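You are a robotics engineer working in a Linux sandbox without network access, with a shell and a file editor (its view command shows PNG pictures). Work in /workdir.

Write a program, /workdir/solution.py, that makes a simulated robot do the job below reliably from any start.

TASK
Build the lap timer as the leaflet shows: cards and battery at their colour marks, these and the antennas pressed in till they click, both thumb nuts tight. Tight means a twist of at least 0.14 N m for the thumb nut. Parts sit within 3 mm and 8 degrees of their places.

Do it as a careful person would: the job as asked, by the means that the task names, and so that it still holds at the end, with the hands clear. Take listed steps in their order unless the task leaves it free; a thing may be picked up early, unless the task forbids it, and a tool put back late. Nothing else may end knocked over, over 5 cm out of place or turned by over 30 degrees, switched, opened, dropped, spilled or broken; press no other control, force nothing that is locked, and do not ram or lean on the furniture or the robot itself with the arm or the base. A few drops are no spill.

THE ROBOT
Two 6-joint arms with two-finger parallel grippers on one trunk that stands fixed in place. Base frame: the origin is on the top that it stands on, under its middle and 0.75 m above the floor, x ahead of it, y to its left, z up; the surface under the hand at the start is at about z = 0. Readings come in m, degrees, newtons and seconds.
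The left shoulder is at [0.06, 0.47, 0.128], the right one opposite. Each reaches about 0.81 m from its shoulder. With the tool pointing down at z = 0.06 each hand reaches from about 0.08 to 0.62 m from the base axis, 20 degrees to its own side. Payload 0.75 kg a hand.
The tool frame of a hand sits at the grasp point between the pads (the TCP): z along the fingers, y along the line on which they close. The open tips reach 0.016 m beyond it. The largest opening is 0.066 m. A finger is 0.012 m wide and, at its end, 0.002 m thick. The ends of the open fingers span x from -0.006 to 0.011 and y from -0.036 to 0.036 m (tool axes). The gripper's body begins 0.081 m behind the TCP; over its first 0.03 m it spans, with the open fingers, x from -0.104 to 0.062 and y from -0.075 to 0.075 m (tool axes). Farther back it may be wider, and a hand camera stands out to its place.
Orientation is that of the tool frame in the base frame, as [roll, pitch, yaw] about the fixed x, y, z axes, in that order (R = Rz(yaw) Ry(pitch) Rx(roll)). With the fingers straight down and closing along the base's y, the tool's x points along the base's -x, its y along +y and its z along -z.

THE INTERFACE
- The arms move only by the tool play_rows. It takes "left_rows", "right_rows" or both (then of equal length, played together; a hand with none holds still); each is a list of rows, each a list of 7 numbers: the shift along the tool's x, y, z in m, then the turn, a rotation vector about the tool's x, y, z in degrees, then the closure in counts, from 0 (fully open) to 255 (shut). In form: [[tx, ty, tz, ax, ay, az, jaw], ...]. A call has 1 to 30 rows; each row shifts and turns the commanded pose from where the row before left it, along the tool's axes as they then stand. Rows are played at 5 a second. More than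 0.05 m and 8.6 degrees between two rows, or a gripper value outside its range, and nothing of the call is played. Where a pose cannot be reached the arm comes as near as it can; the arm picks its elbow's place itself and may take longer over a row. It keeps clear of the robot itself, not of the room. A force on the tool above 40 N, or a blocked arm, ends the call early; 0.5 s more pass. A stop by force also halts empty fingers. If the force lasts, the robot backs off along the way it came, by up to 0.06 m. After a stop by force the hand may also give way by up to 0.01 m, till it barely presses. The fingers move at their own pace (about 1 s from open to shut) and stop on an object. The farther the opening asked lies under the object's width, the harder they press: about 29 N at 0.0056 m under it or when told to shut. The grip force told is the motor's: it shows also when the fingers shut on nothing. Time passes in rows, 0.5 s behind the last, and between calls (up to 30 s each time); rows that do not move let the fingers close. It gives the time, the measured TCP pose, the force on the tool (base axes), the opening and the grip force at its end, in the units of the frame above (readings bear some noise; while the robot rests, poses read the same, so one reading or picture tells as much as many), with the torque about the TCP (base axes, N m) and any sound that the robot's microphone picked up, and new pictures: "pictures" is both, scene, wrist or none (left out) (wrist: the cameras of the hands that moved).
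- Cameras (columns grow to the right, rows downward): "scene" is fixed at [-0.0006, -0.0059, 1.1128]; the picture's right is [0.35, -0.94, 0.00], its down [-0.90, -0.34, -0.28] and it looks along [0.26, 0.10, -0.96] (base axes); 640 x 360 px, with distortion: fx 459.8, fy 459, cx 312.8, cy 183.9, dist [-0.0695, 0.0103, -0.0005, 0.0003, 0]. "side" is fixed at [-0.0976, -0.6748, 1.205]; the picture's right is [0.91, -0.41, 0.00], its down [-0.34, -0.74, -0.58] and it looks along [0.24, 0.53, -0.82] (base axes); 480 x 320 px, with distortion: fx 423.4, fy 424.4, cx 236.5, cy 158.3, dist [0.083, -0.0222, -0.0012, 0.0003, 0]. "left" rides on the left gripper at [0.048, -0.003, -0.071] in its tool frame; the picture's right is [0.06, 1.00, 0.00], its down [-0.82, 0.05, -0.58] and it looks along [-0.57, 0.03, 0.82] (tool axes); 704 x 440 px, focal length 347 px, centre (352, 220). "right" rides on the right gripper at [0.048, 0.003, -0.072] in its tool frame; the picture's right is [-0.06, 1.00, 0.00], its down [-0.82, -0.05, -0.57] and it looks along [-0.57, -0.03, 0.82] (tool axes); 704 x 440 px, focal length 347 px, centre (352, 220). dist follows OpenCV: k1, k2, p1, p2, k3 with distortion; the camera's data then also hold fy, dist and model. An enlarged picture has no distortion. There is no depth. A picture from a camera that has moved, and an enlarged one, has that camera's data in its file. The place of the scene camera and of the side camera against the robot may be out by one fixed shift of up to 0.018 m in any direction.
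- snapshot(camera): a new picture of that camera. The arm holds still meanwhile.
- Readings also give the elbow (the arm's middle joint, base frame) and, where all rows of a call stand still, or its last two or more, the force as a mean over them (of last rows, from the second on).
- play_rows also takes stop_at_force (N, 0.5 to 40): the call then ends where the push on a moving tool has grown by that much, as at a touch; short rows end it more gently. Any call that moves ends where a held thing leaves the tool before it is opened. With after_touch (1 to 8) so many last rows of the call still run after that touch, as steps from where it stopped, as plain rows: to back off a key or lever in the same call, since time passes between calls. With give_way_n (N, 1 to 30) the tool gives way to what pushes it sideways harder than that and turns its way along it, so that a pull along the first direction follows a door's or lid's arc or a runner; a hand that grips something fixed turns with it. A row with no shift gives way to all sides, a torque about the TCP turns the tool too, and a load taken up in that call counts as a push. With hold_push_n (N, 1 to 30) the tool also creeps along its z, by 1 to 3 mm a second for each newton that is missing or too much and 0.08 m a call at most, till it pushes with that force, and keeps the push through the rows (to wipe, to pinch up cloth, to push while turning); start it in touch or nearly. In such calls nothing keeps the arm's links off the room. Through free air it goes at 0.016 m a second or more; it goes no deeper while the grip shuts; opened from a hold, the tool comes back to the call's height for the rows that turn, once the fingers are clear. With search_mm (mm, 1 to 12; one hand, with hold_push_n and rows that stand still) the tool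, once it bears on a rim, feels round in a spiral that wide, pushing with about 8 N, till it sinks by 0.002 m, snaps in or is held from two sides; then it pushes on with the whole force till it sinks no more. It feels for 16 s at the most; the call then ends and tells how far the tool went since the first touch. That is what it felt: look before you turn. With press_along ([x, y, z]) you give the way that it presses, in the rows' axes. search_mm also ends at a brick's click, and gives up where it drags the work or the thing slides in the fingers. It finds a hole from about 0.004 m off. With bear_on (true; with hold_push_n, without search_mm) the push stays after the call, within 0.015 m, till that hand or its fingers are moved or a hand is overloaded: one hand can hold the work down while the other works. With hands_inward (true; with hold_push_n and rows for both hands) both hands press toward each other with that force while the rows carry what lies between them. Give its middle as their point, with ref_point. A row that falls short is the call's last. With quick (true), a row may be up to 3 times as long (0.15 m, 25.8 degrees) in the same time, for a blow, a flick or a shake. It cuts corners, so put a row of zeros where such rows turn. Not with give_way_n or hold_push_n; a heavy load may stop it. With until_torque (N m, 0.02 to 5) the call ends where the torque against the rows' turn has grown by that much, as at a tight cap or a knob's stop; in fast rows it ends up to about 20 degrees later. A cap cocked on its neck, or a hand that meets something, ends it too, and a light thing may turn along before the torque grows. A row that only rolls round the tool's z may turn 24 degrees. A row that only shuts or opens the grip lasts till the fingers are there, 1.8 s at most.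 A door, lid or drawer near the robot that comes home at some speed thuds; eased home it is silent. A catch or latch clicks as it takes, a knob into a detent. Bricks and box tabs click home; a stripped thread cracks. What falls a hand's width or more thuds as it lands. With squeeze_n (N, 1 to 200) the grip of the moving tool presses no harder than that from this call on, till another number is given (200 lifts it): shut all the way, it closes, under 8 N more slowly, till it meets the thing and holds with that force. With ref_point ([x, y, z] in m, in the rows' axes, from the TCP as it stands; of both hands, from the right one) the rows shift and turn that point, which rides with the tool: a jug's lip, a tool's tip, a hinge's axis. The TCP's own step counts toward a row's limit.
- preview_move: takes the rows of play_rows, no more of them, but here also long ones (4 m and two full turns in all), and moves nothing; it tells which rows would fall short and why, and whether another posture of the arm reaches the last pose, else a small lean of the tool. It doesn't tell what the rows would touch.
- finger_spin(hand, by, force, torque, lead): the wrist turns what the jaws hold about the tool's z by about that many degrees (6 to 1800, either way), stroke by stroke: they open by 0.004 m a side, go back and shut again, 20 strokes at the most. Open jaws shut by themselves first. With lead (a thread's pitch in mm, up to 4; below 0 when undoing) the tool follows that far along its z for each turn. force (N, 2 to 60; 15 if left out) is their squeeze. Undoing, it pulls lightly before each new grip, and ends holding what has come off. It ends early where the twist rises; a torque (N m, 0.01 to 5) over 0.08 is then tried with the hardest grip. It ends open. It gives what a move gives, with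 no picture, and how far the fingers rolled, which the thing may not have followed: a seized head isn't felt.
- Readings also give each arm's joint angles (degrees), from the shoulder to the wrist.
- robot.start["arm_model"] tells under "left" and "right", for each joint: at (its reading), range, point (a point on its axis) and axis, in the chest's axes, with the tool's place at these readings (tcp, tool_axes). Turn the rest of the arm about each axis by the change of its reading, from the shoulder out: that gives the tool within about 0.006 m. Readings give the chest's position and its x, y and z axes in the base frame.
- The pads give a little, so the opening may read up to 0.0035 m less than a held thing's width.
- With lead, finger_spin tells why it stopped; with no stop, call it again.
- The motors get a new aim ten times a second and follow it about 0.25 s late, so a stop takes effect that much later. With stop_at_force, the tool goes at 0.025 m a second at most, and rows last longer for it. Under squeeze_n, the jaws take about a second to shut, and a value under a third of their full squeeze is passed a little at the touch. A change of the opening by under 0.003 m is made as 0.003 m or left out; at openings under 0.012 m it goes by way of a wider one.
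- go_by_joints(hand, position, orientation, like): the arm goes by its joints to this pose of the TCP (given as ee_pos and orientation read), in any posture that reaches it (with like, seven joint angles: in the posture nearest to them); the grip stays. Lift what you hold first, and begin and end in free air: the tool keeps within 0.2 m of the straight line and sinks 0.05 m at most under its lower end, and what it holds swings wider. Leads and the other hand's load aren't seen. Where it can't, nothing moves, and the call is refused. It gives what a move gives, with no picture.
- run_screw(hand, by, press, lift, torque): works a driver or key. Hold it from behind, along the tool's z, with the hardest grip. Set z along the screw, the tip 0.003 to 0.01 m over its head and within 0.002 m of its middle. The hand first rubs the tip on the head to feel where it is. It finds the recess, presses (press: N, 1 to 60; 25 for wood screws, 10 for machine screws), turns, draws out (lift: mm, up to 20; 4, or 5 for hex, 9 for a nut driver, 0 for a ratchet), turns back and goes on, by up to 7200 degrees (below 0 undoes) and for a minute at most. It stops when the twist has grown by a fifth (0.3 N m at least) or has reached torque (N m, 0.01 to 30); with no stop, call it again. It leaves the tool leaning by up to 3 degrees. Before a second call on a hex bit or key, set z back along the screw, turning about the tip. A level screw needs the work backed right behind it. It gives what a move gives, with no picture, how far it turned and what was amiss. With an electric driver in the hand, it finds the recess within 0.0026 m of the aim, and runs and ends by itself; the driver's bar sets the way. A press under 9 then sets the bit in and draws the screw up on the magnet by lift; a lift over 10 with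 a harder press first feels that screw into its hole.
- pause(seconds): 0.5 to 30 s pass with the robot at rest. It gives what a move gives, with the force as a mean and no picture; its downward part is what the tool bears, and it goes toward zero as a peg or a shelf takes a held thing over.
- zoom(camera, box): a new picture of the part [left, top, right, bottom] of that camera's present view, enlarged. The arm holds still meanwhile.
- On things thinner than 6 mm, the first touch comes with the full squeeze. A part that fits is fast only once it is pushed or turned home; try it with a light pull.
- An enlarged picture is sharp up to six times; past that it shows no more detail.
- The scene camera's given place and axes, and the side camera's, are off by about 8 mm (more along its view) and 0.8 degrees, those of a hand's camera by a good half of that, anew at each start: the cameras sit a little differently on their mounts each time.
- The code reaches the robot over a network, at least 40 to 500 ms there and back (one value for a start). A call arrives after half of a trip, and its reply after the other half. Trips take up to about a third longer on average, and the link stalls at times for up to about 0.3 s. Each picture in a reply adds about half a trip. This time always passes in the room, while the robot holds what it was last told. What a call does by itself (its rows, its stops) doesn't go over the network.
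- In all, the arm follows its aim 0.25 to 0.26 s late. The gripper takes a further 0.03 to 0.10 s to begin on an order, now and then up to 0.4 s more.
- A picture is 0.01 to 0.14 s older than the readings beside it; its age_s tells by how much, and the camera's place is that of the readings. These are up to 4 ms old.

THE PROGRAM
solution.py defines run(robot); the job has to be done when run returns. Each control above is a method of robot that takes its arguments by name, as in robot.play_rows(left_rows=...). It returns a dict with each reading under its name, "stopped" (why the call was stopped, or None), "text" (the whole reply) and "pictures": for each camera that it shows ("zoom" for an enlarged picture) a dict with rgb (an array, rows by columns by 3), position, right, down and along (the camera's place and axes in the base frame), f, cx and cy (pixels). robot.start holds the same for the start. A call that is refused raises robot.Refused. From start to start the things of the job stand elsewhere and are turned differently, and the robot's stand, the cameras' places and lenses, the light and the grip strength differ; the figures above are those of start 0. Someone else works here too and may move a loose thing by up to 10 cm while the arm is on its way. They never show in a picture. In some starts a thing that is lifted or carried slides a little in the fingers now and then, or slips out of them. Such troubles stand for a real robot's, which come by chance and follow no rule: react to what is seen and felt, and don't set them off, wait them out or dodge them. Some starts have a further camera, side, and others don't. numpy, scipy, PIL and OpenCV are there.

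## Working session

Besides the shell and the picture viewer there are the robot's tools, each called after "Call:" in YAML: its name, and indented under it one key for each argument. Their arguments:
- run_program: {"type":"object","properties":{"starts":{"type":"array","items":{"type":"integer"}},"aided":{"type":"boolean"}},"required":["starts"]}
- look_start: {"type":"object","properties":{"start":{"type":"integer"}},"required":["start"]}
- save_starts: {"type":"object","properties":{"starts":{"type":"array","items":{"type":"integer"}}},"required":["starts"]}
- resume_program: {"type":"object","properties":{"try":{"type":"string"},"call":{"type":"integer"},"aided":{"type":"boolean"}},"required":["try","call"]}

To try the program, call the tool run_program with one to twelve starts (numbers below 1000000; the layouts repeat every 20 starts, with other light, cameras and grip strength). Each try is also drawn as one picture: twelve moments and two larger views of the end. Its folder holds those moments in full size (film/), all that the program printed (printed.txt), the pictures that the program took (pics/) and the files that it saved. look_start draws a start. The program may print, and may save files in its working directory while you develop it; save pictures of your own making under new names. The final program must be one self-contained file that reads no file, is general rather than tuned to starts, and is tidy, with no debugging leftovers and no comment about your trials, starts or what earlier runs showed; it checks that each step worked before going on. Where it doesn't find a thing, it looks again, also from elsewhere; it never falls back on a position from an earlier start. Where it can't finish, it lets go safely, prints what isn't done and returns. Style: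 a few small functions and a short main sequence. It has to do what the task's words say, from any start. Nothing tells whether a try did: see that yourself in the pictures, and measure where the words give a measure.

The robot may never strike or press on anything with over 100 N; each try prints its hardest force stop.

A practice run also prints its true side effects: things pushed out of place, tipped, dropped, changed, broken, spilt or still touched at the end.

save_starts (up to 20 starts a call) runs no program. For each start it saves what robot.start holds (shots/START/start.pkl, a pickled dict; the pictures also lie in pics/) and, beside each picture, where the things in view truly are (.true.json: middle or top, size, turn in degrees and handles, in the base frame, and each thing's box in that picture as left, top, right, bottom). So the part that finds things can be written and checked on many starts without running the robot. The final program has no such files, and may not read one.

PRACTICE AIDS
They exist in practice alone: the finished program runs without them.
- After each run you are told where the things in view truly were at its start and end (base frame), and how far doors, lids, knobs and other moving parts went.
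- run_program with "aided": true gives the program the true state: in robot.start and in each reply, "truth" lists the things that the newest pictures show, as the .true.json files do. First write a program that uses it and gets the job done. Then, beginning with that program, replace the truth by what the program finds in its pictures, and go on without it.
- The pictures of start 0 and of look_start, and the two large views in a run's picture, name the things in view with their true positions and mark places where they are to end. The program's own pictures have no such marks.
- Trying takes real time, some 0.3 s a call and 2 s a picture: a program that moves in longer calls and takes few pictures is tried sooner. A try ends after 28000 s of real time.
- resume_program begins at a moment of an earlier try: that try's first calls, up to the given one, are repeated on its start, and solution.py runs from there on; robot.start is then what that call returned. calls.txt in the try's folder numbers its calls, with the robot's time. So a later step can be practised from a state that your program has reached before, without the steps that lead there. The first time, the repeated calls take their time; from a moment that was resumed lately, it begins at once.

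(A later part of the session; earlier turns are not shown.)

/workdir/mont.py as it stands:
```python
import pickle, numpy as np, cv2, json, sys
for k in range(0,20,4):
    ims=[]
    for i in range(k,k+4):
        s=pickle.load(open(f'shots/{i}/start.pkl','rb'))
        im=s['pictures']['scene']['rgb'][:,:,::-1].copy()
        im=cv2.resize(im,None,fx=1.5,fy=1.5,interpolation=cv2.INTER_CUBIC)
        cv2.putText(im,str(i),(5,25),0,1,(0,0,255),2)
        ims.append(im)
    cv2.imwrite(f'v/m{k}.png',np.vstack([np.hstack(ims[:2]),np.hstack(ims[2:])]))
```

View /workdir/v/m0.png

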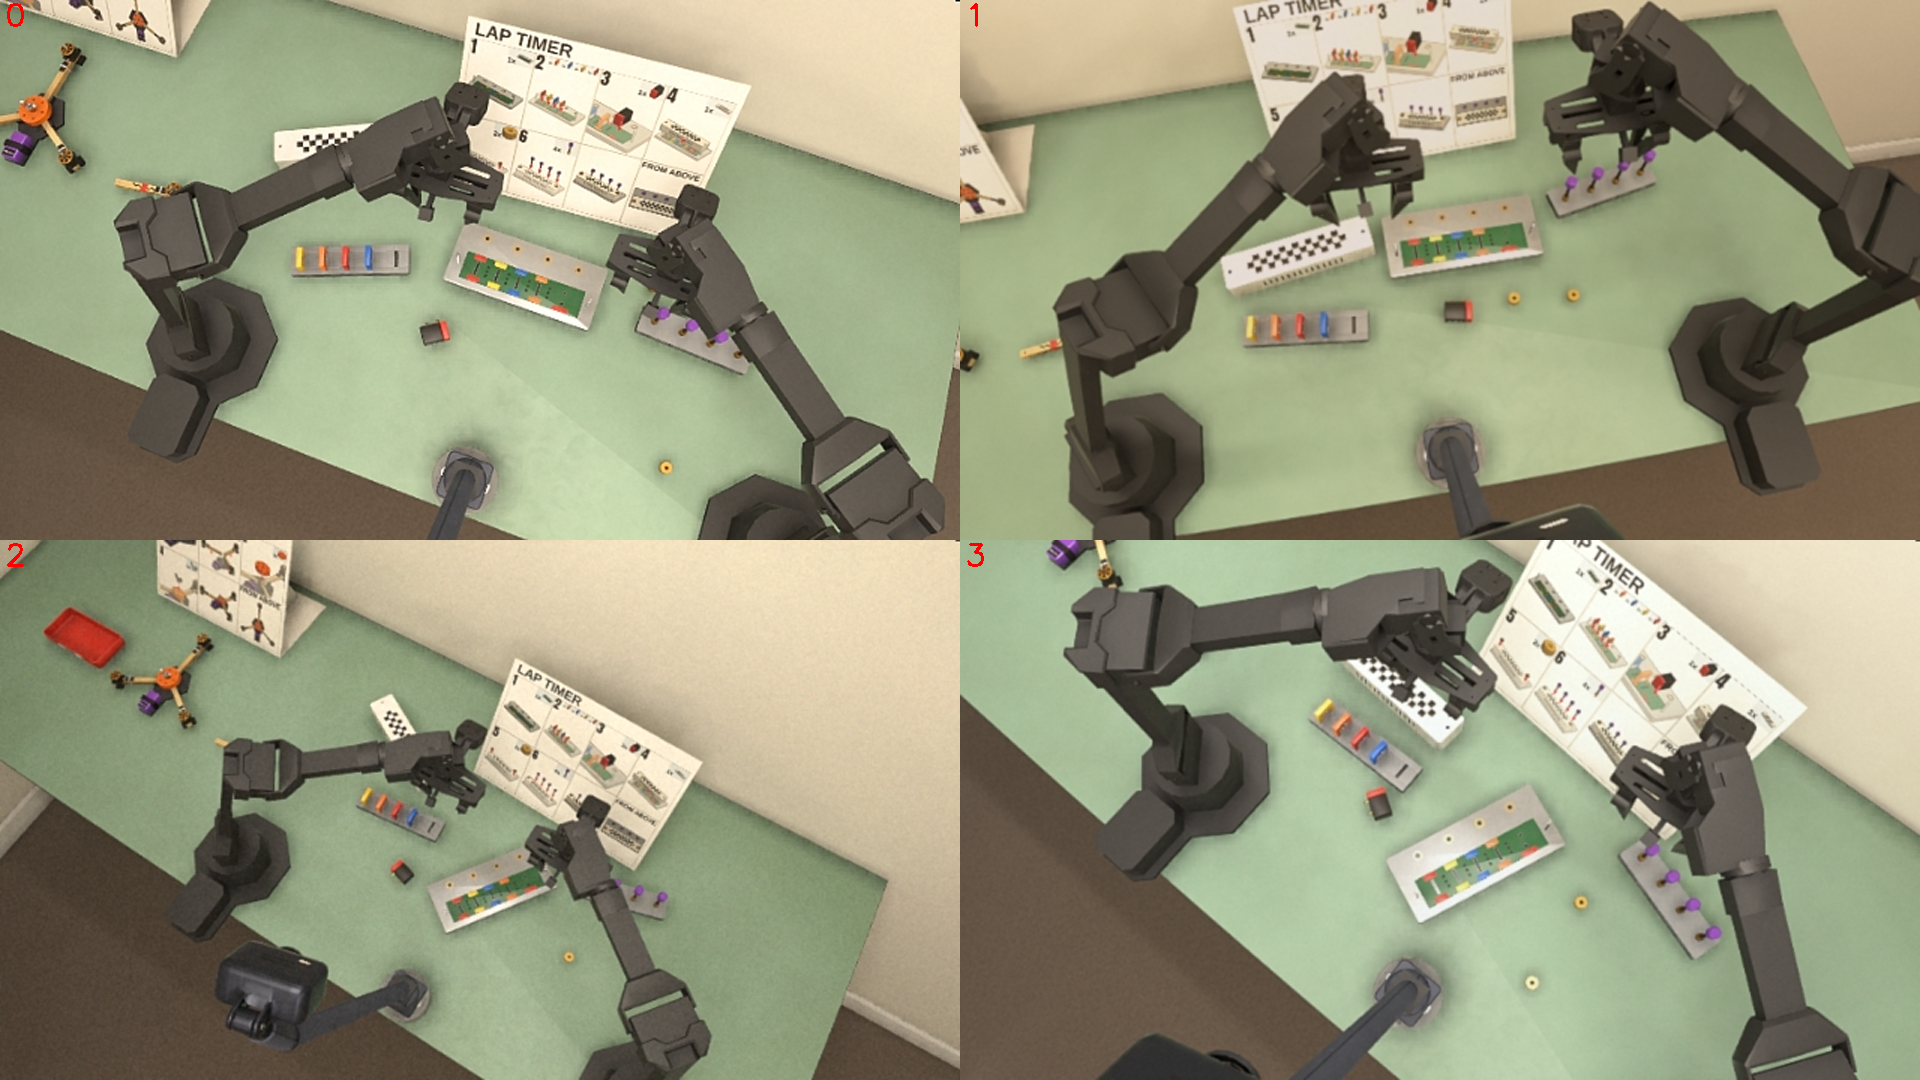

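View /workdir/v/m4.png

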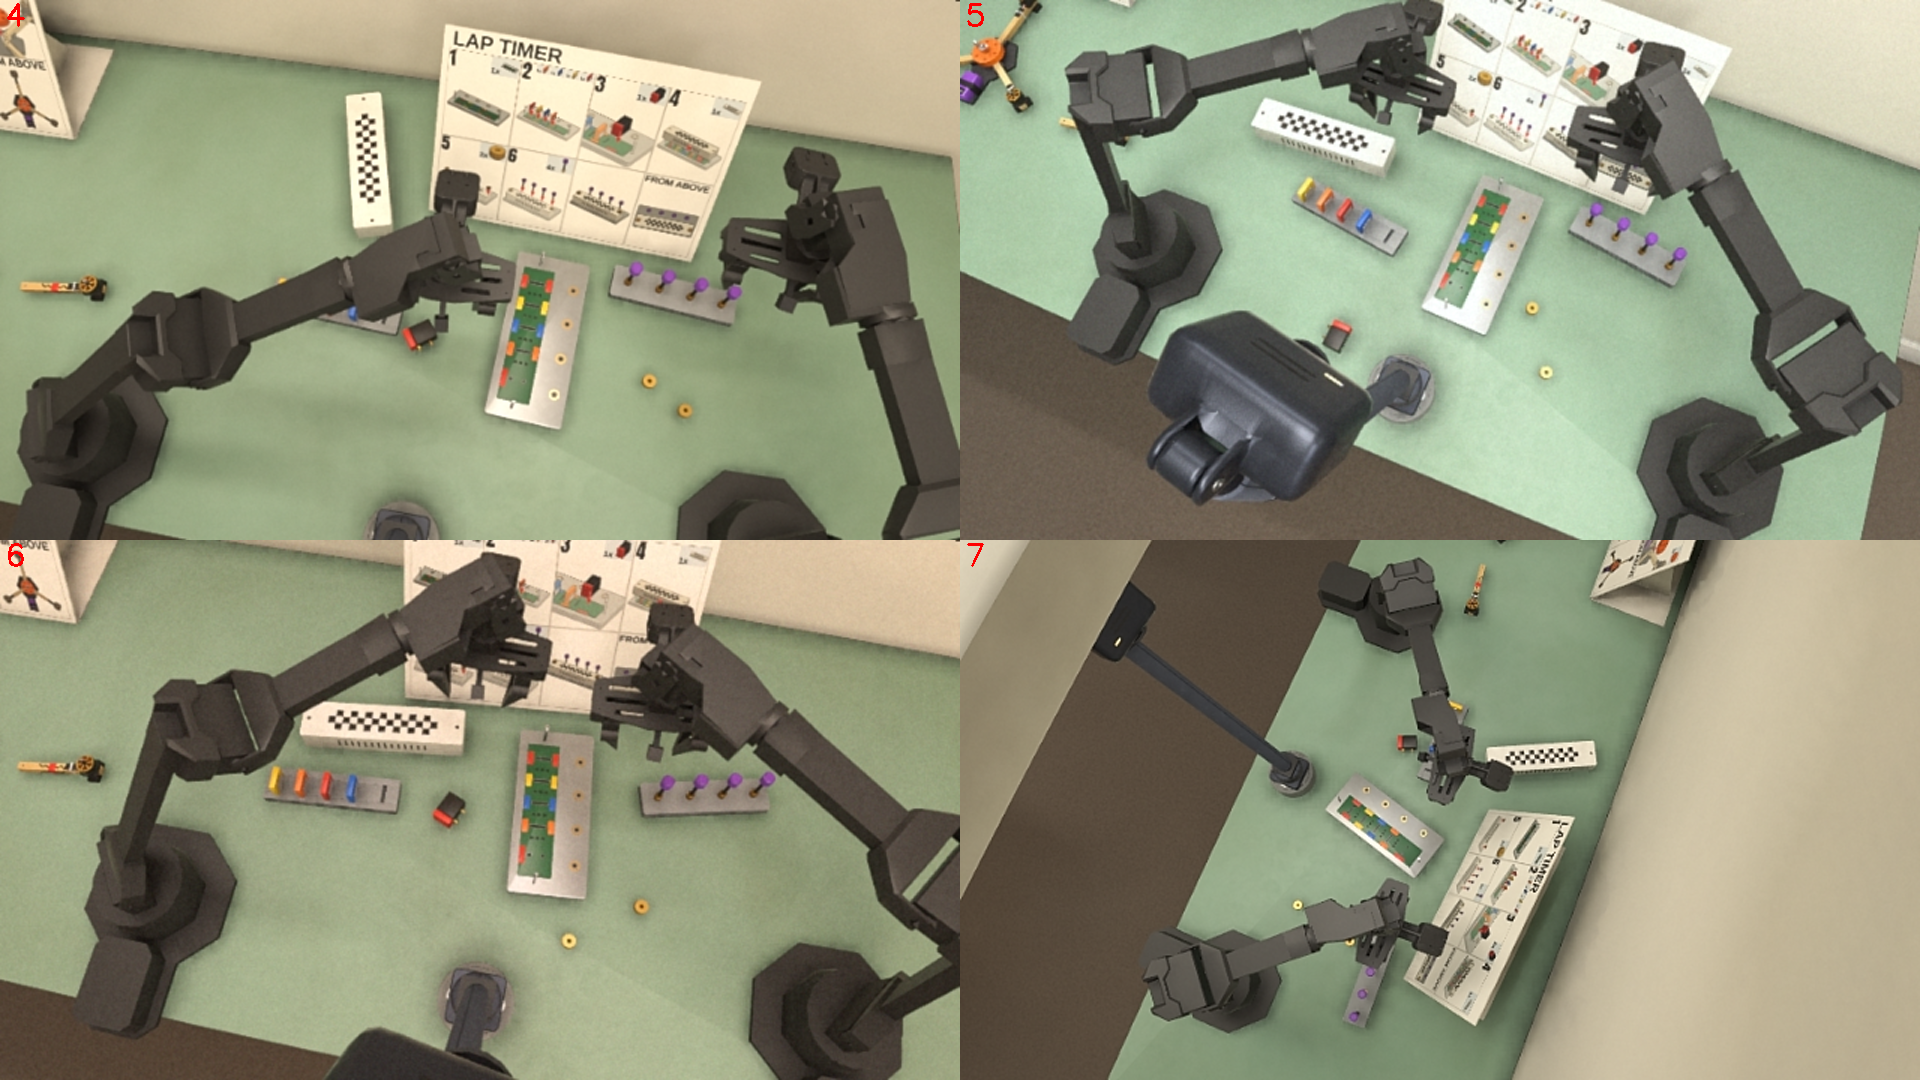

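View /workdir/v/m16.png

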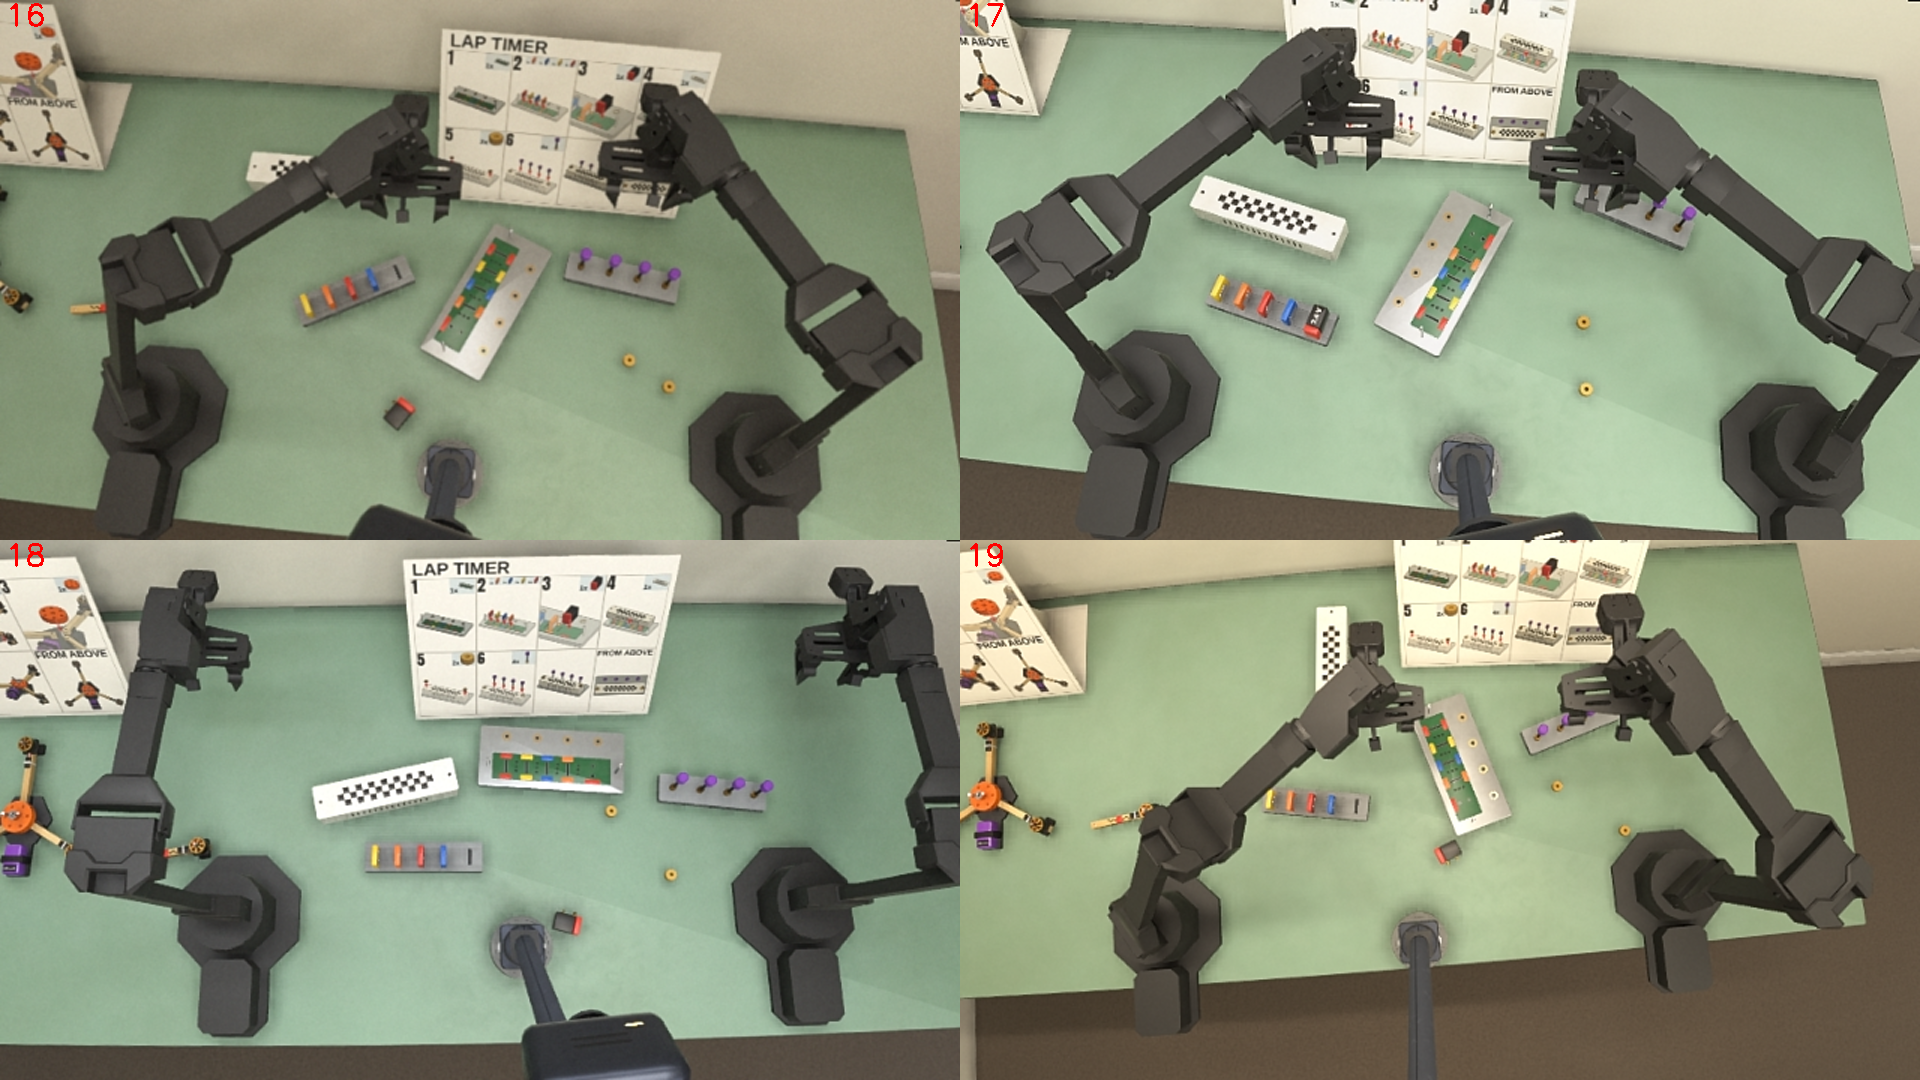

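```bash
cd /workdir; cat > solution.py <<'E'
import numpy as np, pickle, os
from scipy.spatial.transform import Rotation as Rot
def pose(r,h):
    return np.array(r[h+'_ee_pos']), Rot.from_euler('xyz',r[h+'_orientation'],degrees=True).as_matrix()
def rows_to(p0,R0,p1,R1,jaw,step=0.03,ang=8):
    rv=Rot.from_matrix(R0.T@R1).as_rotvec()
    n=int(max(1,np.ceil(np.linalg.norm(p1-p0)/step),np.ceil(np.degrees(np.linalg.norm(rv))/ang)))
    rows=[];R=R0
    for i in range(n):
        rows.append([*(R.T@(p1-p0)/n),*np.degrees(rv/n),jaw]); R=R@Rot.from_rotvec(rv/n).as_matrix()
    return [[float(x) for x in r] for r in rows]
def down(yaw): return Rot.from_euler('xyz',[180,0,180+yaw],degrees=True).as_matrix()
def run(robot):
    print(os.getcwd(), os.listdir('.'), os.path.exists('/workdir/mont.py'))
    print([m for m in dir(robot) if not m.startswith('_')])
    r=robot.start
    print(r['truth'])
    lr=rows_to(*pose(r,'left'),np.array([0.36,0.45,0.27]),down(0),0)
    rr=rows_to(*pose(r,'right'),np.array([0.36,-0.45,0.27]),down(0),0)
    r=robot.play_rows(left_rows=lr); print(r['text'])
    r=robot.play_rows(right_rows=rr,pictures='scene'); print(r['text'])
    print({k:v for k,v in r.items() if k not in('pictures','text','truth')})
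    for i in range(3):
        r=robot.play_rows(left_rows=[[0,0,0,0,0,0,0]],right_rows=[[0,0,0,0,0,0,0]]); print(r['left_ee_pos'],r['left_orientation'],r['right_ee_pos'],r['right_orientation'],r['time'])
    for box in ([265,0,460,130],[265,10,365,75],[355,5,455,75],[265,65,365,130],[355,65,455,130],[310,135,420,185],[200,135,330,225],[430,150,530,200],[350,230,410,265]):
        r=robot.zoom(camera='scene',box=[box[0],box[1]+10,box[2],box[3]+15]); print(r['text']); print({k:(v if k!='rgb' else v.shape) for k,v in r['pictures']['zoom'].items()})
    print(robot.preview_move(left_rows=[[0.2,0,0.2,0,0,0,0],[0,0,0,0,0,170,0],[0,0,0,0,0,170,0]])['text'])
E
```

```text
(no output)
```

Call:
run_program:
  starts: [18]
  aided: true

```text
start 18: the program ran to its end; ended at 7 s after 15 calls; force stops 0; side effects: none; picture: runs/002_start18/film.png
truly, at the start (base frame, m): timer base middle [0.327, -0.066, 0.031], turned -94.0 degrees; timer cover middle [0.27, 0.223, 0.02], turned 102.0 degrees; receiver card middle [0.152, 0.162, 0.025], turned 179.0 degrees; receiver card middle [0.154, 0.238, 0.025], turned 179.0 degrees; receiver card middle [0.152, 0.125, 0.026], turned 179.0 degrees; receiver card middle [0.153, 0.2, 0.025], turned 179.0 degrees; timer battery middle [0.042, -0.08, 0.011], turned -105.0 degrees; thumb nut middle [0.231, -0.166, 0.007], turned -92.0 degrees; thumb nut middle [0.118, -0.261, 0.007], turned 143.0 degrees; antenna middle [0.271, -0.276, 0.043], turned 174.0 degrees; antenna middle [0.266, -0.324, 0.043], turned 174.0 degrees; antenna middle [0.26, -0.372, 0.043], turned 174.0 degrees; antenna middle [0.255, -0.419, 0.043], turned 174.0 degrees; antenna holder middle [0.263, -0.348, 0.007], turned -96.0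 degrees; cracked boom middle [0.168, 0.591, 0.024], turned -82.0 degrees; boom middle [0.192, 0.801, 0.024], turned -120.0 degrees
truly, at the end (base frame, m): timer base middle [0.327, -0.066, 0.031], turned -94.0 degrees; timer cover middle [0.27, 0.223, 0.02], turned 102.0 degrees; receiver card middle [0.152, 0.162, 0.025], turned 179.0 degrees; receiver card middle [0.154, 0.238, 0.025], turned 179.0 degrees; receiver card middle [0.152, 0.125, 0.026], turned 179.0 degrees; receiver card middle [0.153, 0.2, 0.025], turned 179.0 degrees; timer battery middle [0.042, -0.08, 0.011], turned -105.0 degrees; thumb nut middle [0.231, -0.166, 0.007], turned -92.0 degrees; thumb nut middle [0.118, -0.261, 0.007], turned 143.0 degrees; antenna middle [0.271, -0.276, 0.043], turned 174.0 degrees; antenna middle [0.266, -0.324, 0.043], turned 174.0 degrees; antenna middle [0.26, -0.372, 0.043], turned 174.0 degrees; antenna middle [0.255, -0.419, 0.043], turned 174.0 degrees; antenna holder middle [0.263, -0.348, 0.007], turned -96.0 degrees; cracked boom middle [0.168, 0.591, 0.024], turned -82.0 degrees; card holder middle [0.155, 0.159, 0.007], turned -91.0 degrees
-1.    ,  0.    ]), 'down': array([-0.9667,  0.0041, -0.2559]), 'along': array([ 0.2559, -0.0011, -0.9667]), 'f': 2279.0, 'cx': 308.9, 'cy': 831.8, 'age_s': 0.021, 'rgb': (358, 640, 3)}
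4.63 times; it has an f, cx and cy of its own
{'position': array([-0.0611,  0.0834,  1.1416]), 'right': array([-0.0042, -1.    ,  0.    ]), 'down': array([-0.9667,  0.0041, -0.2559]), 'along': array([ 0.2559, -0.0011, -0.9667]), 'f': 2099.7, 'cx': -112.2, 'cy': 794.5, 'age_s': 0.041, 'rgb': (358, 640, 3)}
5.08 times; it has an f, cx and cy of its own
{'position': array([-0.0611,  0.0834,  1.1416]), 'right': array([-0.0042, -1.    ,  0.    ]), 'down': array([-0.9667,  0.0041, -0.2559]), 'along': array([ 0.2559, -0.0011, -0.9667]), 'f': 2306.8, 'cx': 308.8, 'cy': 556.5, 'age_s': 0.05, 'rgb': (358, 640, 3)}
5.03 times; it has an f, cx and cy of its own
{'position': array([-0.0611,  0.0834,  1.1416]), 'right': array([-0.0042, -1.    ,  0.    ]), 'down': array([-0.9667,  0.0041, -0.2559]), 'along': array([ 0.2559, -0.0011, -0.9667]), 'f': 2284.6, 'cx': -147.9, 'cy': 554.5, 'age_s': 0.023, 'rgb': (358, 640, 3)}
5.79 times; it has an f, cx and cy of its own
{'position': array([-0.0611,  0.0834,  1.1416]), 'right': array([-0.0042, -1.    ,  0.    ]), 'down': array([-0.9667,  0.0041, -0.2559]), 'along': array([ 0.2559, -0.0011, -0.9667]), 'f': 2629.8, 'cx': 16.3, 'cy': 245.3, 'age_s': 0.033, 'rgb': (358, 640, 3)}
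3.75 times; it has an f, cx and cy of its own
{'position': array([-0.0611,  0.0834,  1.1416]), 'right': array([-0.0042, -1.    ,  0.    ]), 'down': array([-0.9667,  0.0041, -0.2559]), 'along': array([ 0.2559, -0.0011, -0.9667]), 'f': 1700.1, 'cx': 500.2, 'cy': 146.6, 'age_s': 0.043, 'rgb': (358, 640, 3)}
6.21 times; it has an f, cx and cy of its own
{'position': array([-0.0611,  0.0834,  1.1416]), 'right': array([-0.0042, -1.    ,  0.    ]), 'down': array([-0.9667,  0.0041, -0.2559]), 'along': array([ 0.2559, -0.0011, -0.9667]), 'f': 2820.6, 'cx': -731.4, 'cy': 155.9, 'age_s': 0.029, 'rgb': (358, 640, 3)}
8.82 times; it has an f, cx and cy of its own
{'position': array([-0.0611,  0.0834,  1.1416]), 'right': array([-0.0042, -1.    ,  0.    ]), 'down': array([-0.9667,  0.0041, -0.2559]), 'along': array([ 0.2559, -0.0011, -0.9667]), 'f': 4004.0, 'cx': -276.0, 'cy': -496.4, 'age_s': 0.049, 'rgb': (358, 640, 3)}
left hand would fall short: row 1, 2, 3 (row 1: the arm would meet the robot's body; short by 0.026 m and 0.0 degrees; no clear posture reaches the last pose from here)
```

```bash
cd /workdir; ls -R runs/002_start18 | head -50; cut -c1-700 runs/002_start18/printed.txt | head -60; cat runs/002_start18/calls.txt | cut -c1-200
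```

```text
runs/002_start18:
calls.txt
film
film.png
pics
printed.txt
solution.py

runs/002_start18/film:
00_0s.png
01_0s.png
02_0s.png
03_2s.png
04_2s.png
05_2s.png
06_2s.png
07_2s.png
08_2s.png
09_7s.png
10_7s.png
11_7s.png

runs/002_start18/pics:
000_left.json
000_left.png
000_right.json
000_right.png
000_scene.json
000_scene.png
000_side.json
000_side.png
002_scene.json
002_scene.png
006_zoom.json
006_zoom.png
007_zoom.json
007_zoom.png
008_zoom.json
008_zoom.png
009_zoom.json
009_zoom.png
010_zoom.json
010_zoom.png
011_zoom.json
011_zoom.png
012_zoom.json
012_zoom.png
013_zoom.json
013_zoom.png
014_zoom.json
/workdir/runs/002_start18 ['.link', 'solution.py', 'printed.txt', 'pics'] True
['Refused', 'start']
[{'name': 'timer base', 'centre': [0.327, -0.066, 0.031], 'size': [0.256, 0.112, 0.062], 'yaw': -94.0, 'tilt': 0, 'foot_top_z': [0.0, 0.063]}, {'name': 'timer cover', 'centre': [0.27, 0.223, 0.02], 'size': [0.244, 0.058, 0.039], 'yaw': 102.0, 'tilt': 0, 'foot_top_z': [0.0, 0.039]}, {'name': 'receiver card', 'centre': [0.152, 0.162, 0.025], 'size': [0.034, 0.009, 0.037], 'yaw': 179.0, 'tilt': 0, 'foot_top_z': [0.007, 0.044]}, {'name': 'receiver card', 'centre': [0.154, 0.238, 0.025], 'size': [0.034, 0.009, 0.037], 'yaw': 179.0, 'tilt': 1, 'foot_top_z': [0.007, 0.044]}, {'name': 'receiver card', 'centre': [0.152, 0.125, 0.026], 'size': [0.034, 0.009, 0.037], 'yaw': 179.0, 'tilt': 0, 'foot_top_
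time: 1.2
left_ee_pos: [0.3601, 0.4512, 0.2645]
left_orientation: [180.0, -1.0, -180.0]
left_contact_force: [0.7, 1.0, -3.0]
left_torque: [-0.02, -0.09, -0.14]
left_gripper_width: 0.0659
left_grip_force: 0.1
left_joint angles: [3.5, -10.1, 0.0, 94.3, 0.1, 96.9, 3.5]
left_elbow: [0.0661, 0.47, 0.4342]
right_ee_pos: [0.3945, -0.469, 0.2022]
right_orientation: [-179.9, -1.1, -179.6]
right_contact_force: [0.9, 0.0, 0.4]
right_torque: [0.01, -0.07, 0.01]
right_gripper_width: 0.0659
right_grip_force: 0.2
right_joint angles: [0.3, -3.7, 0.0, 99.4, -0.1, 85.5, -0.2]
right_elbow: [0.1, -0.47, 0.431]
left joints allow a turn about the tool's z of: [170.0, -170.0]
chest position: [0.0001, -0.0002, 0.1282]
chest axes: [[1.0, 0.0, 0.0], [0.0, 1.0, 0.0], [0.0, 0.0, 1.0]]
time: 2.5
left_ee_pos: [0.3597, 0.4511, 0.2655]
left_orientation: [180.0, -1.0, -180.0]
left_contact_force: [0.6, 1.0, -3.5]
left_torque: [-0.05, -0.11, -0.1]
left_gripper_width: 0.0659
left_grip_force: 0.0
left_joint angles: [3.5, -10.2, 0.0, 94.2, 0.1, 97.0, 3.5]
left_elbow: [0.0661, 0.47, 0.4342]
right_ee_pos: [0.3604, -0.4525, 0.2632]
right_orientation: [-179.8, -1.0, -179.7]
right_contact_force: [0.7, -0.6, -2.7]
right_torque: [0.05, -0.08, 0.08]
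right_gripper_width: 0.0659
right_grip_force: 0.1
right_joint angles: [3.5, -10.1, 0.0, 94.5, -0.2, 96.7, 3.0]
right_elbow: [0.066, -0.4699, 0.4342]
right joints allow a turn about the tool's z of: [170.0, -170.0]
chest position: [0.0001, -0.0002, 0.1282]
chest axes: [[1.0, 0.0, 0.0], [0.0, 1.0, 0.0], [0.0, 0.0, 1.0]]
{'stopped': None, 'time': 2.5, 'left_ee_pos': [0.3597, 0.4511, 0.2655], 'left_orientation': [180.0, -1.0, -180.0], 'left_contact_force': [0.6, 1.0, -3.5], 'left_torque': [-0.05, -0.11, -0.1], 'left_gripper_width': 0.0659, 'left_grip_force': 0.0, 'left_joint angles': [3.5, -10.2, 0.0, 94.2, 0.1, 97.0, 3.5], 'left_elbow': [0.0661, 0.47, 0.4342], 'right_ee_pos': [0.3604, -0.4525, 0.2632], 'right_orientation': [-179.8, -1.0, -179.7], 'right_contact_force': [0.7, -0.6, -2.7], 'right_torque': [0.05, -0.08, 0.08], 'right_gripper_width': 0.0659, 'right_grip_force': 0.1, 'right_joint angles': [3.5, -10.1, 0.0, 94.5, -0.2, 96.7, 3.0], 'right_elbow': [0.066, -0.4699, 0.4342], "right joints allow a turn
[0.3597, 0.4511, 0.2658] [180.0, -1.0, -180.0] [0.3604, -0.4523, 0.2641] [-179.8, -1.0, -179.7] 3.4
[0.3597, 0.4511, 0.266] [180.0, -0.9, -180.0] [0.3605, -0.4523, 0.2643] [-179.8, -1.0, -179.7] 4.3
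[0.3599, 0.4508, 0.2661] [180.0, -0.9, -180.0] [0.3605, -0.4523, 0.2645] [-179.8, -1.0, -179.7] 5.1
2.59 times; it has an f, cx and cy of its own
{'position': array([-0.0611,  0.0834,  1.1416]), 'right': array([-0.0042, -1.    ,  0.    ]), 'down': array([-0.9667,  0.0041, -0.2559]), 'along': array([ 0.2559, -0.0011, -0.9667]), 'f': 1177.8, 'cx': 188.4, 'cy': 459.5, 'age_s': 0.031, 'rgb': (358, 640, 3)}
5.02 times; it has an f, cx and cy of its own
{'position': array([-0.0611,  0.0834,  1.1416]), 'right': array([-0.0042, -1.    ,  0.    ]), 'down': array([-0.9667,  0.0041, -0.2559]), 'along': array([ 0.2559, -0.0011, -0.9667]), 'f': 2279.0, 'cx': 308.9, 'cy': 831.8, 'age_s': 0.021, 'rgb': (358, 640, 3)}
4.63 times; it has an f, cx and cy of its own
{'position': array([-0.0611,  0.0834,  1.1416]), 'right': array([-0.0042, -1.    ,  0.    ]), 'down': array([-0.9667,  0.0041, -0.2559]), 'along': array([ 0.2559, -0.0011, -0.9667]), 'f': 2099.7, 'cx': -112.2, 'cy': 794.5, 'age_s': 0.041, 'rgb': (358, 640, 3)}
5.08 times; it has an f, cx and cy of its own
{'position': array([-0.0611,  0.0834,  1.1416]), 'right': array([-0.0042, -1.    ,  0.    ]), 'down': array([-0.9667,  0.0041, -0.2559]), 'along': array([ 0.2559, -0.0011, -0.9667]), 'f': 2306.8, 'cx': 308.8, 'cy': 556.5, 'age_s': 0.05, 'rgb': (358, 640, 3)}
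5.03 times; it has an f, cx and cy of its own
{'position': array([-0.0611,  0.0834,  1.1416]), 'right': array([-0.0042, -1.    ,  0.    ]), 'down': array([-0.9667,  0.0041, -0.2559]), 'along': array([ 0.2559, -0.0011, -0.9667]), 'f': 2284.6, 'cx': -147.9, 'cy': 554.5, 'age_s': 0.023, 'rgb': (358, 640, 3)}
5.79 times; it has an f, cx and cy of its own
{'position': array([-0.0611,  0.0834,  1.1416]), 'right': array([-0.0042, -1.    ,  0.    ]), 'down': array([-0.9667,  0.0041, -0.2559]), 'along': array([ 0.2559, -0.0011, -0.9667]), 'f': 2629.8, 'cx': 16.3, 'cy': 245.3, 'age_s': 0.033, 'rgb': (358, 640, 3)}
3.75 times; it has an f, cx and cy of its own
1 1.2 s play_rows
2 2.5 s play_rows
3 3.4 s play_rows
4 4.3 s play_rows
5 5.1 s play_rows
6 5.3 s zoom
7 5.5 s zoom
8 5.7 s zoom
9 6.0 s zoom
10 6.2 s zoom
11 6.4 s zoom
12 6.6 s zoom
13 6.9 s zoom
14 7.1 s zoom
15 7.3 s preview_move
```

```bash
cd /workdir; cat > tile.py <<'E'
import sys, cv2, numpy as np
def tile(files,out,cols=2,scale=1.0,labels=True):
    ims=[cv2.imread(f) if isinstance(f,str) else f for f in files]
    ims=[cv2.resize(i,None,fx=scale,fy=scale,interpolation=cv2.INTER_CUBIC if scale>1 else cv2.INTER_AREA) for i in ims]
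    H=max(i.shape[0] for i in ims);W=max(i.shape[1] for i in ims)
    rows=(len(ims)+cols-1)//cols
    o=np.zeros((rows*H,cols*W,3),np.uint8)
    for k,i in enumerate(ims):
        y,x=k//cols*H,k%cols*W
        o[y:y+i.shape[0],x:x+i.shape[1]]=i
        if labels and isinstance(files[k],str): cv2.putText(o,files[k].split('/')[-1][:-4],(x+3,y+14),0,0.5,(255,0,255),1)
    cv2.imwrite(out,o)
if __name__=='__main__':
    tile(sys.argv[4:],sys.argv[1],int(sys.argv[2]),float(sys.argv[3]))
E
P=runs/002_start18/pics; python3 tile.py v/a.png 2 1.5 $P/00{7,8,9}_zoom.png $P/010_zoom.png;  python3 tile.py v/b.png 2 1.2 $P/01{1,2,3,4}_zoom.png
```

```text
(no output)
```

View /workdir/v/a.png

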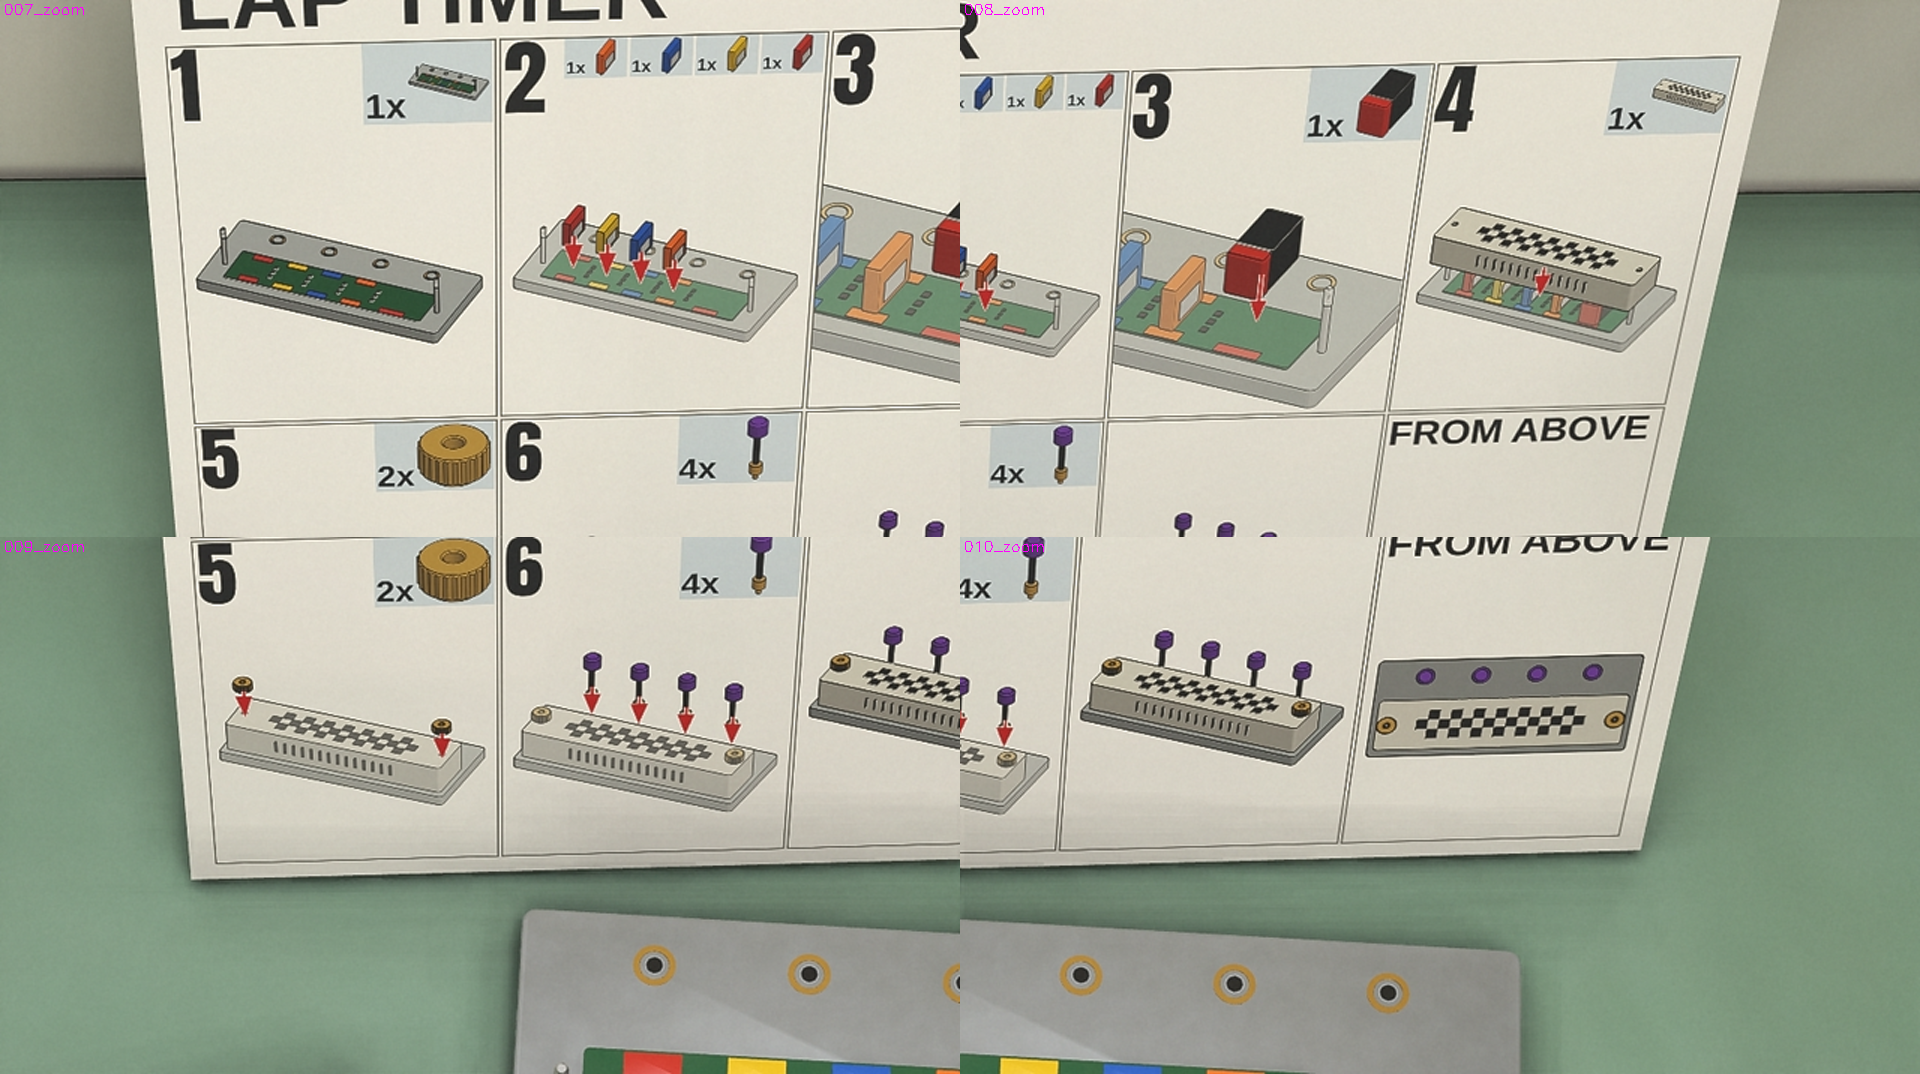

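View /workdir/v/b.png

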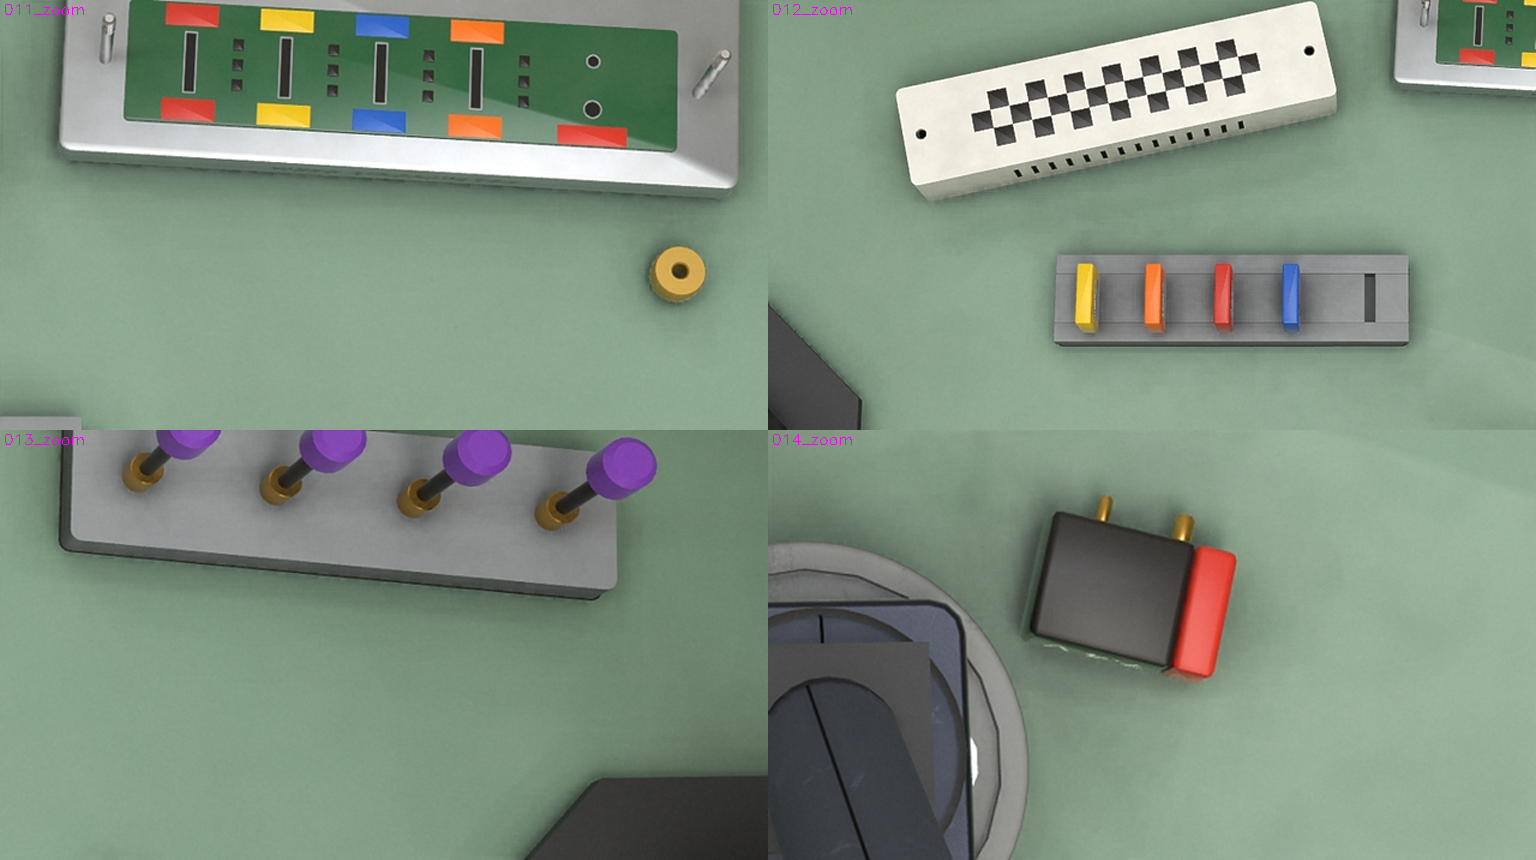

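```bash
cd /workdir
cat > xlib.py <<'E'
import numpy as np, pickle, os
from scipy.spatial.transform import Rotation as Rot
np.set_printoptions(precision=4,suppress=True,linewidth=160)
def T_(R=None,p=None):
    T=np.eye(4)
    if R is not None: T[:3,:3]=R
    if p is not None: T[:3,3]=p
    return T
def rot(ax,deg): return Rot.from_euler(ax,deg,degrees=True).as_matrix()
def pose(r,h):
    return T_(rot('xyz',r[h+'_orientation']),r[h+'_ee_pos'])
def rows_to(A,B,jaw,step=0.03,ang=8):
    R0=A[:3,:3];d=B[:3,3]-A[:3,3]
    rv=Rot.from_matrix(R0.T@B[:3,:3]).as_rotvec()
    n=int(max(1,np.ceil(np.linalg.norm(d)/step),np.ceil(np.degrees(np.linalg.norm(rv))/ang)))
    rows=[];R=R0
    for i in range(n):
        rows.append([*(R.T@d/n),*np.degrees(rv/n),jaw]); R=R@Rot.from_rotvec(rv/n).as_matrix()
    return [[float(x) for x in r] for r in rows]
def down(yaw,tilt=0): return rot('z',yaw)@rot('y',-tilt)@rot('xyz',[180,0,180])
class Log:
    def __init__(s,robot):
        s.robot=robot; s.log=[]; s.start=robot.start; s.last=robot.start; s.add('start',{},robot.start)
        s.cmd={h:pose(robot.start,h) for h in('left','right')}; s.jaw={'left':0,'right':0}
    def add(s,name,kw,r):
        d={k:v for k,v in r.items() if k!='pictures'}
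        d['pictures']={c:{k:v for k,v in p.items() if k!='rgb'} for c,p in r.get('pictures',{}).items()}
        d['call']=name; d['kw']=kw; d['n']=len(s.log); d['cmd']={h:T.copy() for h,T in getattr(s,'cmd',{}).items()}
        s.log.append(d); pickle.dump(s.log,open('log.pkl','wb'))
        if 'left_ee_pos' in r: s.last=r
    def __getattr__(s,name):
        def f(**kw):
            r=getattr(s.robot,name)(**kw); s.add(name,kw,r); return r
        return f
    def go(s,h,T,jaw=None,step=0.03,ang=8,hold=0,**kw):
        if jaw is not None: s.jaw[h]=jaw
        rows=rows_to(s.cmd[h],T,s.jaw[h],step,ang)+[[0,0,0,0,0,0,s.jaw[h]]]*hold
        s.cmd[h]=T.copy()
        while len(rows)>30:
            s.play_rows(**{h+'_rows':rows[:30]}); rows=rows[30:]
        r=s.play_rows(**{h+'_rows':rows},**kw)
        if r['stopped']: print('STOPPED',r['stopped'])
        return r
    def brief(s,h,tag=''):
        r=s.last; M=pose(r,h); E=np.linalg.inv(s.cmd[h])@M
        print(f"{len(s.log)-1:3d} t{r['time']:.1f} {tag} {h[0]} pos",M[:3,3],'err mm',((M[:3,3]-s.cmd[h][:3,3])*1e3).round(1),'rot',np.degrees(Rot.from_matrix(M[:3,:3]@s.cmd[h][:3,:3].T).as_rotvec()).round(1),'F',r[h+'_contact_force'],'T',r[h+'_torque'],'w',r[h+'_gripper_width'],r[h+'_grip_force'],r.get('stopped') or '',[l for l in r['text'].split('\n') if not l.startswith(('time','left','right','chest'))])
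def thing(r,name):
    return [t for t in r['truth'] if t['name']==name]
E
cat > solution.py <<'E'
import sys; sys.path.insert(0,'/workdir')
from xlib import *
def run(robot):
    L=Log(robot)
    L.go('right',T_(down(0),[0.30,-0.45,0.27]))
    L.go('left',T_(down(0),[0.30,0.45,0.27]),pictures='scene')
    L.zoom(camera='scene',box=[290,140,430,225])
    # base views
    for (x,y,z,yaw,tilt) in [(0.33,0.04,0.16,0,0),(0.33,0.04,0.12,0,0),(0.33,0.09,0.10,0,0),(0.33,0.0,0.10,0,0),(0.33,0.04,0.12,-45,0),(0.33,0.04,0.12,-90,0),(0.33,0.04,0.12,-135,0),(0.33,0.04,0.12,-180,0),(0.33,0.04,0.12,-90,0),(0.33,0.04,0.12,0,0),(0.33,0.04,0.12,45,0),(0.33,0.04,0.12,90,0),(0.33,0.04,0.12,0,-25),(0.31,0.04,0.12,0,25),(0.33,0.04,0.12,-90,25),(0.33,-0.06,0.12,-90,35),(0.33,0.04,0.12,0,0)]:
        L.go('left',T_(down(yaw,tilt),[x,y,z]),hold=2,pictures='wrist'); L.brief('left')
    # cards
    for (x,y,z,yaw,tilt) in [(0.265,0.30,0.12,21,0),(0.279,0.273,0.07,21,0),(0.265,0.308,0.085,-69,20),(0.265,0.308,0.085,21,0),(0.265,0.308,0.085,111,20),(0.265,0.308,0.12,21,0),(0.203,0.129,0.1,34,0),(0.203,0.129,0.05,34,0),(0.203,0.129,0.06,-56,10),(0.203,0.129,0.06,-146,10),(0.203,0.129,0.12,-50,0),(0.4,0.39,0.14,25,0),(0.44,0.39,0.10,25,10),(0.46,0.39,0.12,-65,0),(0.46,0.39,0.12,-155,0),(0.3,0.42,0.25,-20,0)]:
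        L.go('left',T_(down(yaw,tilt),[x,y,z]),hold=2,pictures='wrist'); L.brief('left')
    for (x,y,z,yaw,tilt) in [(0.33,-0.27,0.14,0,0),(0.32,-0.27,0.11,0,30),(0.33,-0.27,0.14,0,0),(0.124,-0.289,0.1,0,0),(0.124,-0.289,0.04,0,0),(0.2,-0.2,0.14,0,0),(0.33,0.0,0.13,0,0),(0.33,0.0,0.13,60,0),(0.33,0.0,0.13,120,0),(0.33,0.0,0.13,60,20),(0.33,0.0,0.13,-40,0)]:
        L.go('right',T_(down(yaw,tilt),[x,y,z]),hold=2,pictures='wrist'); L.brief('right')
E
```

```text
(no output)
```

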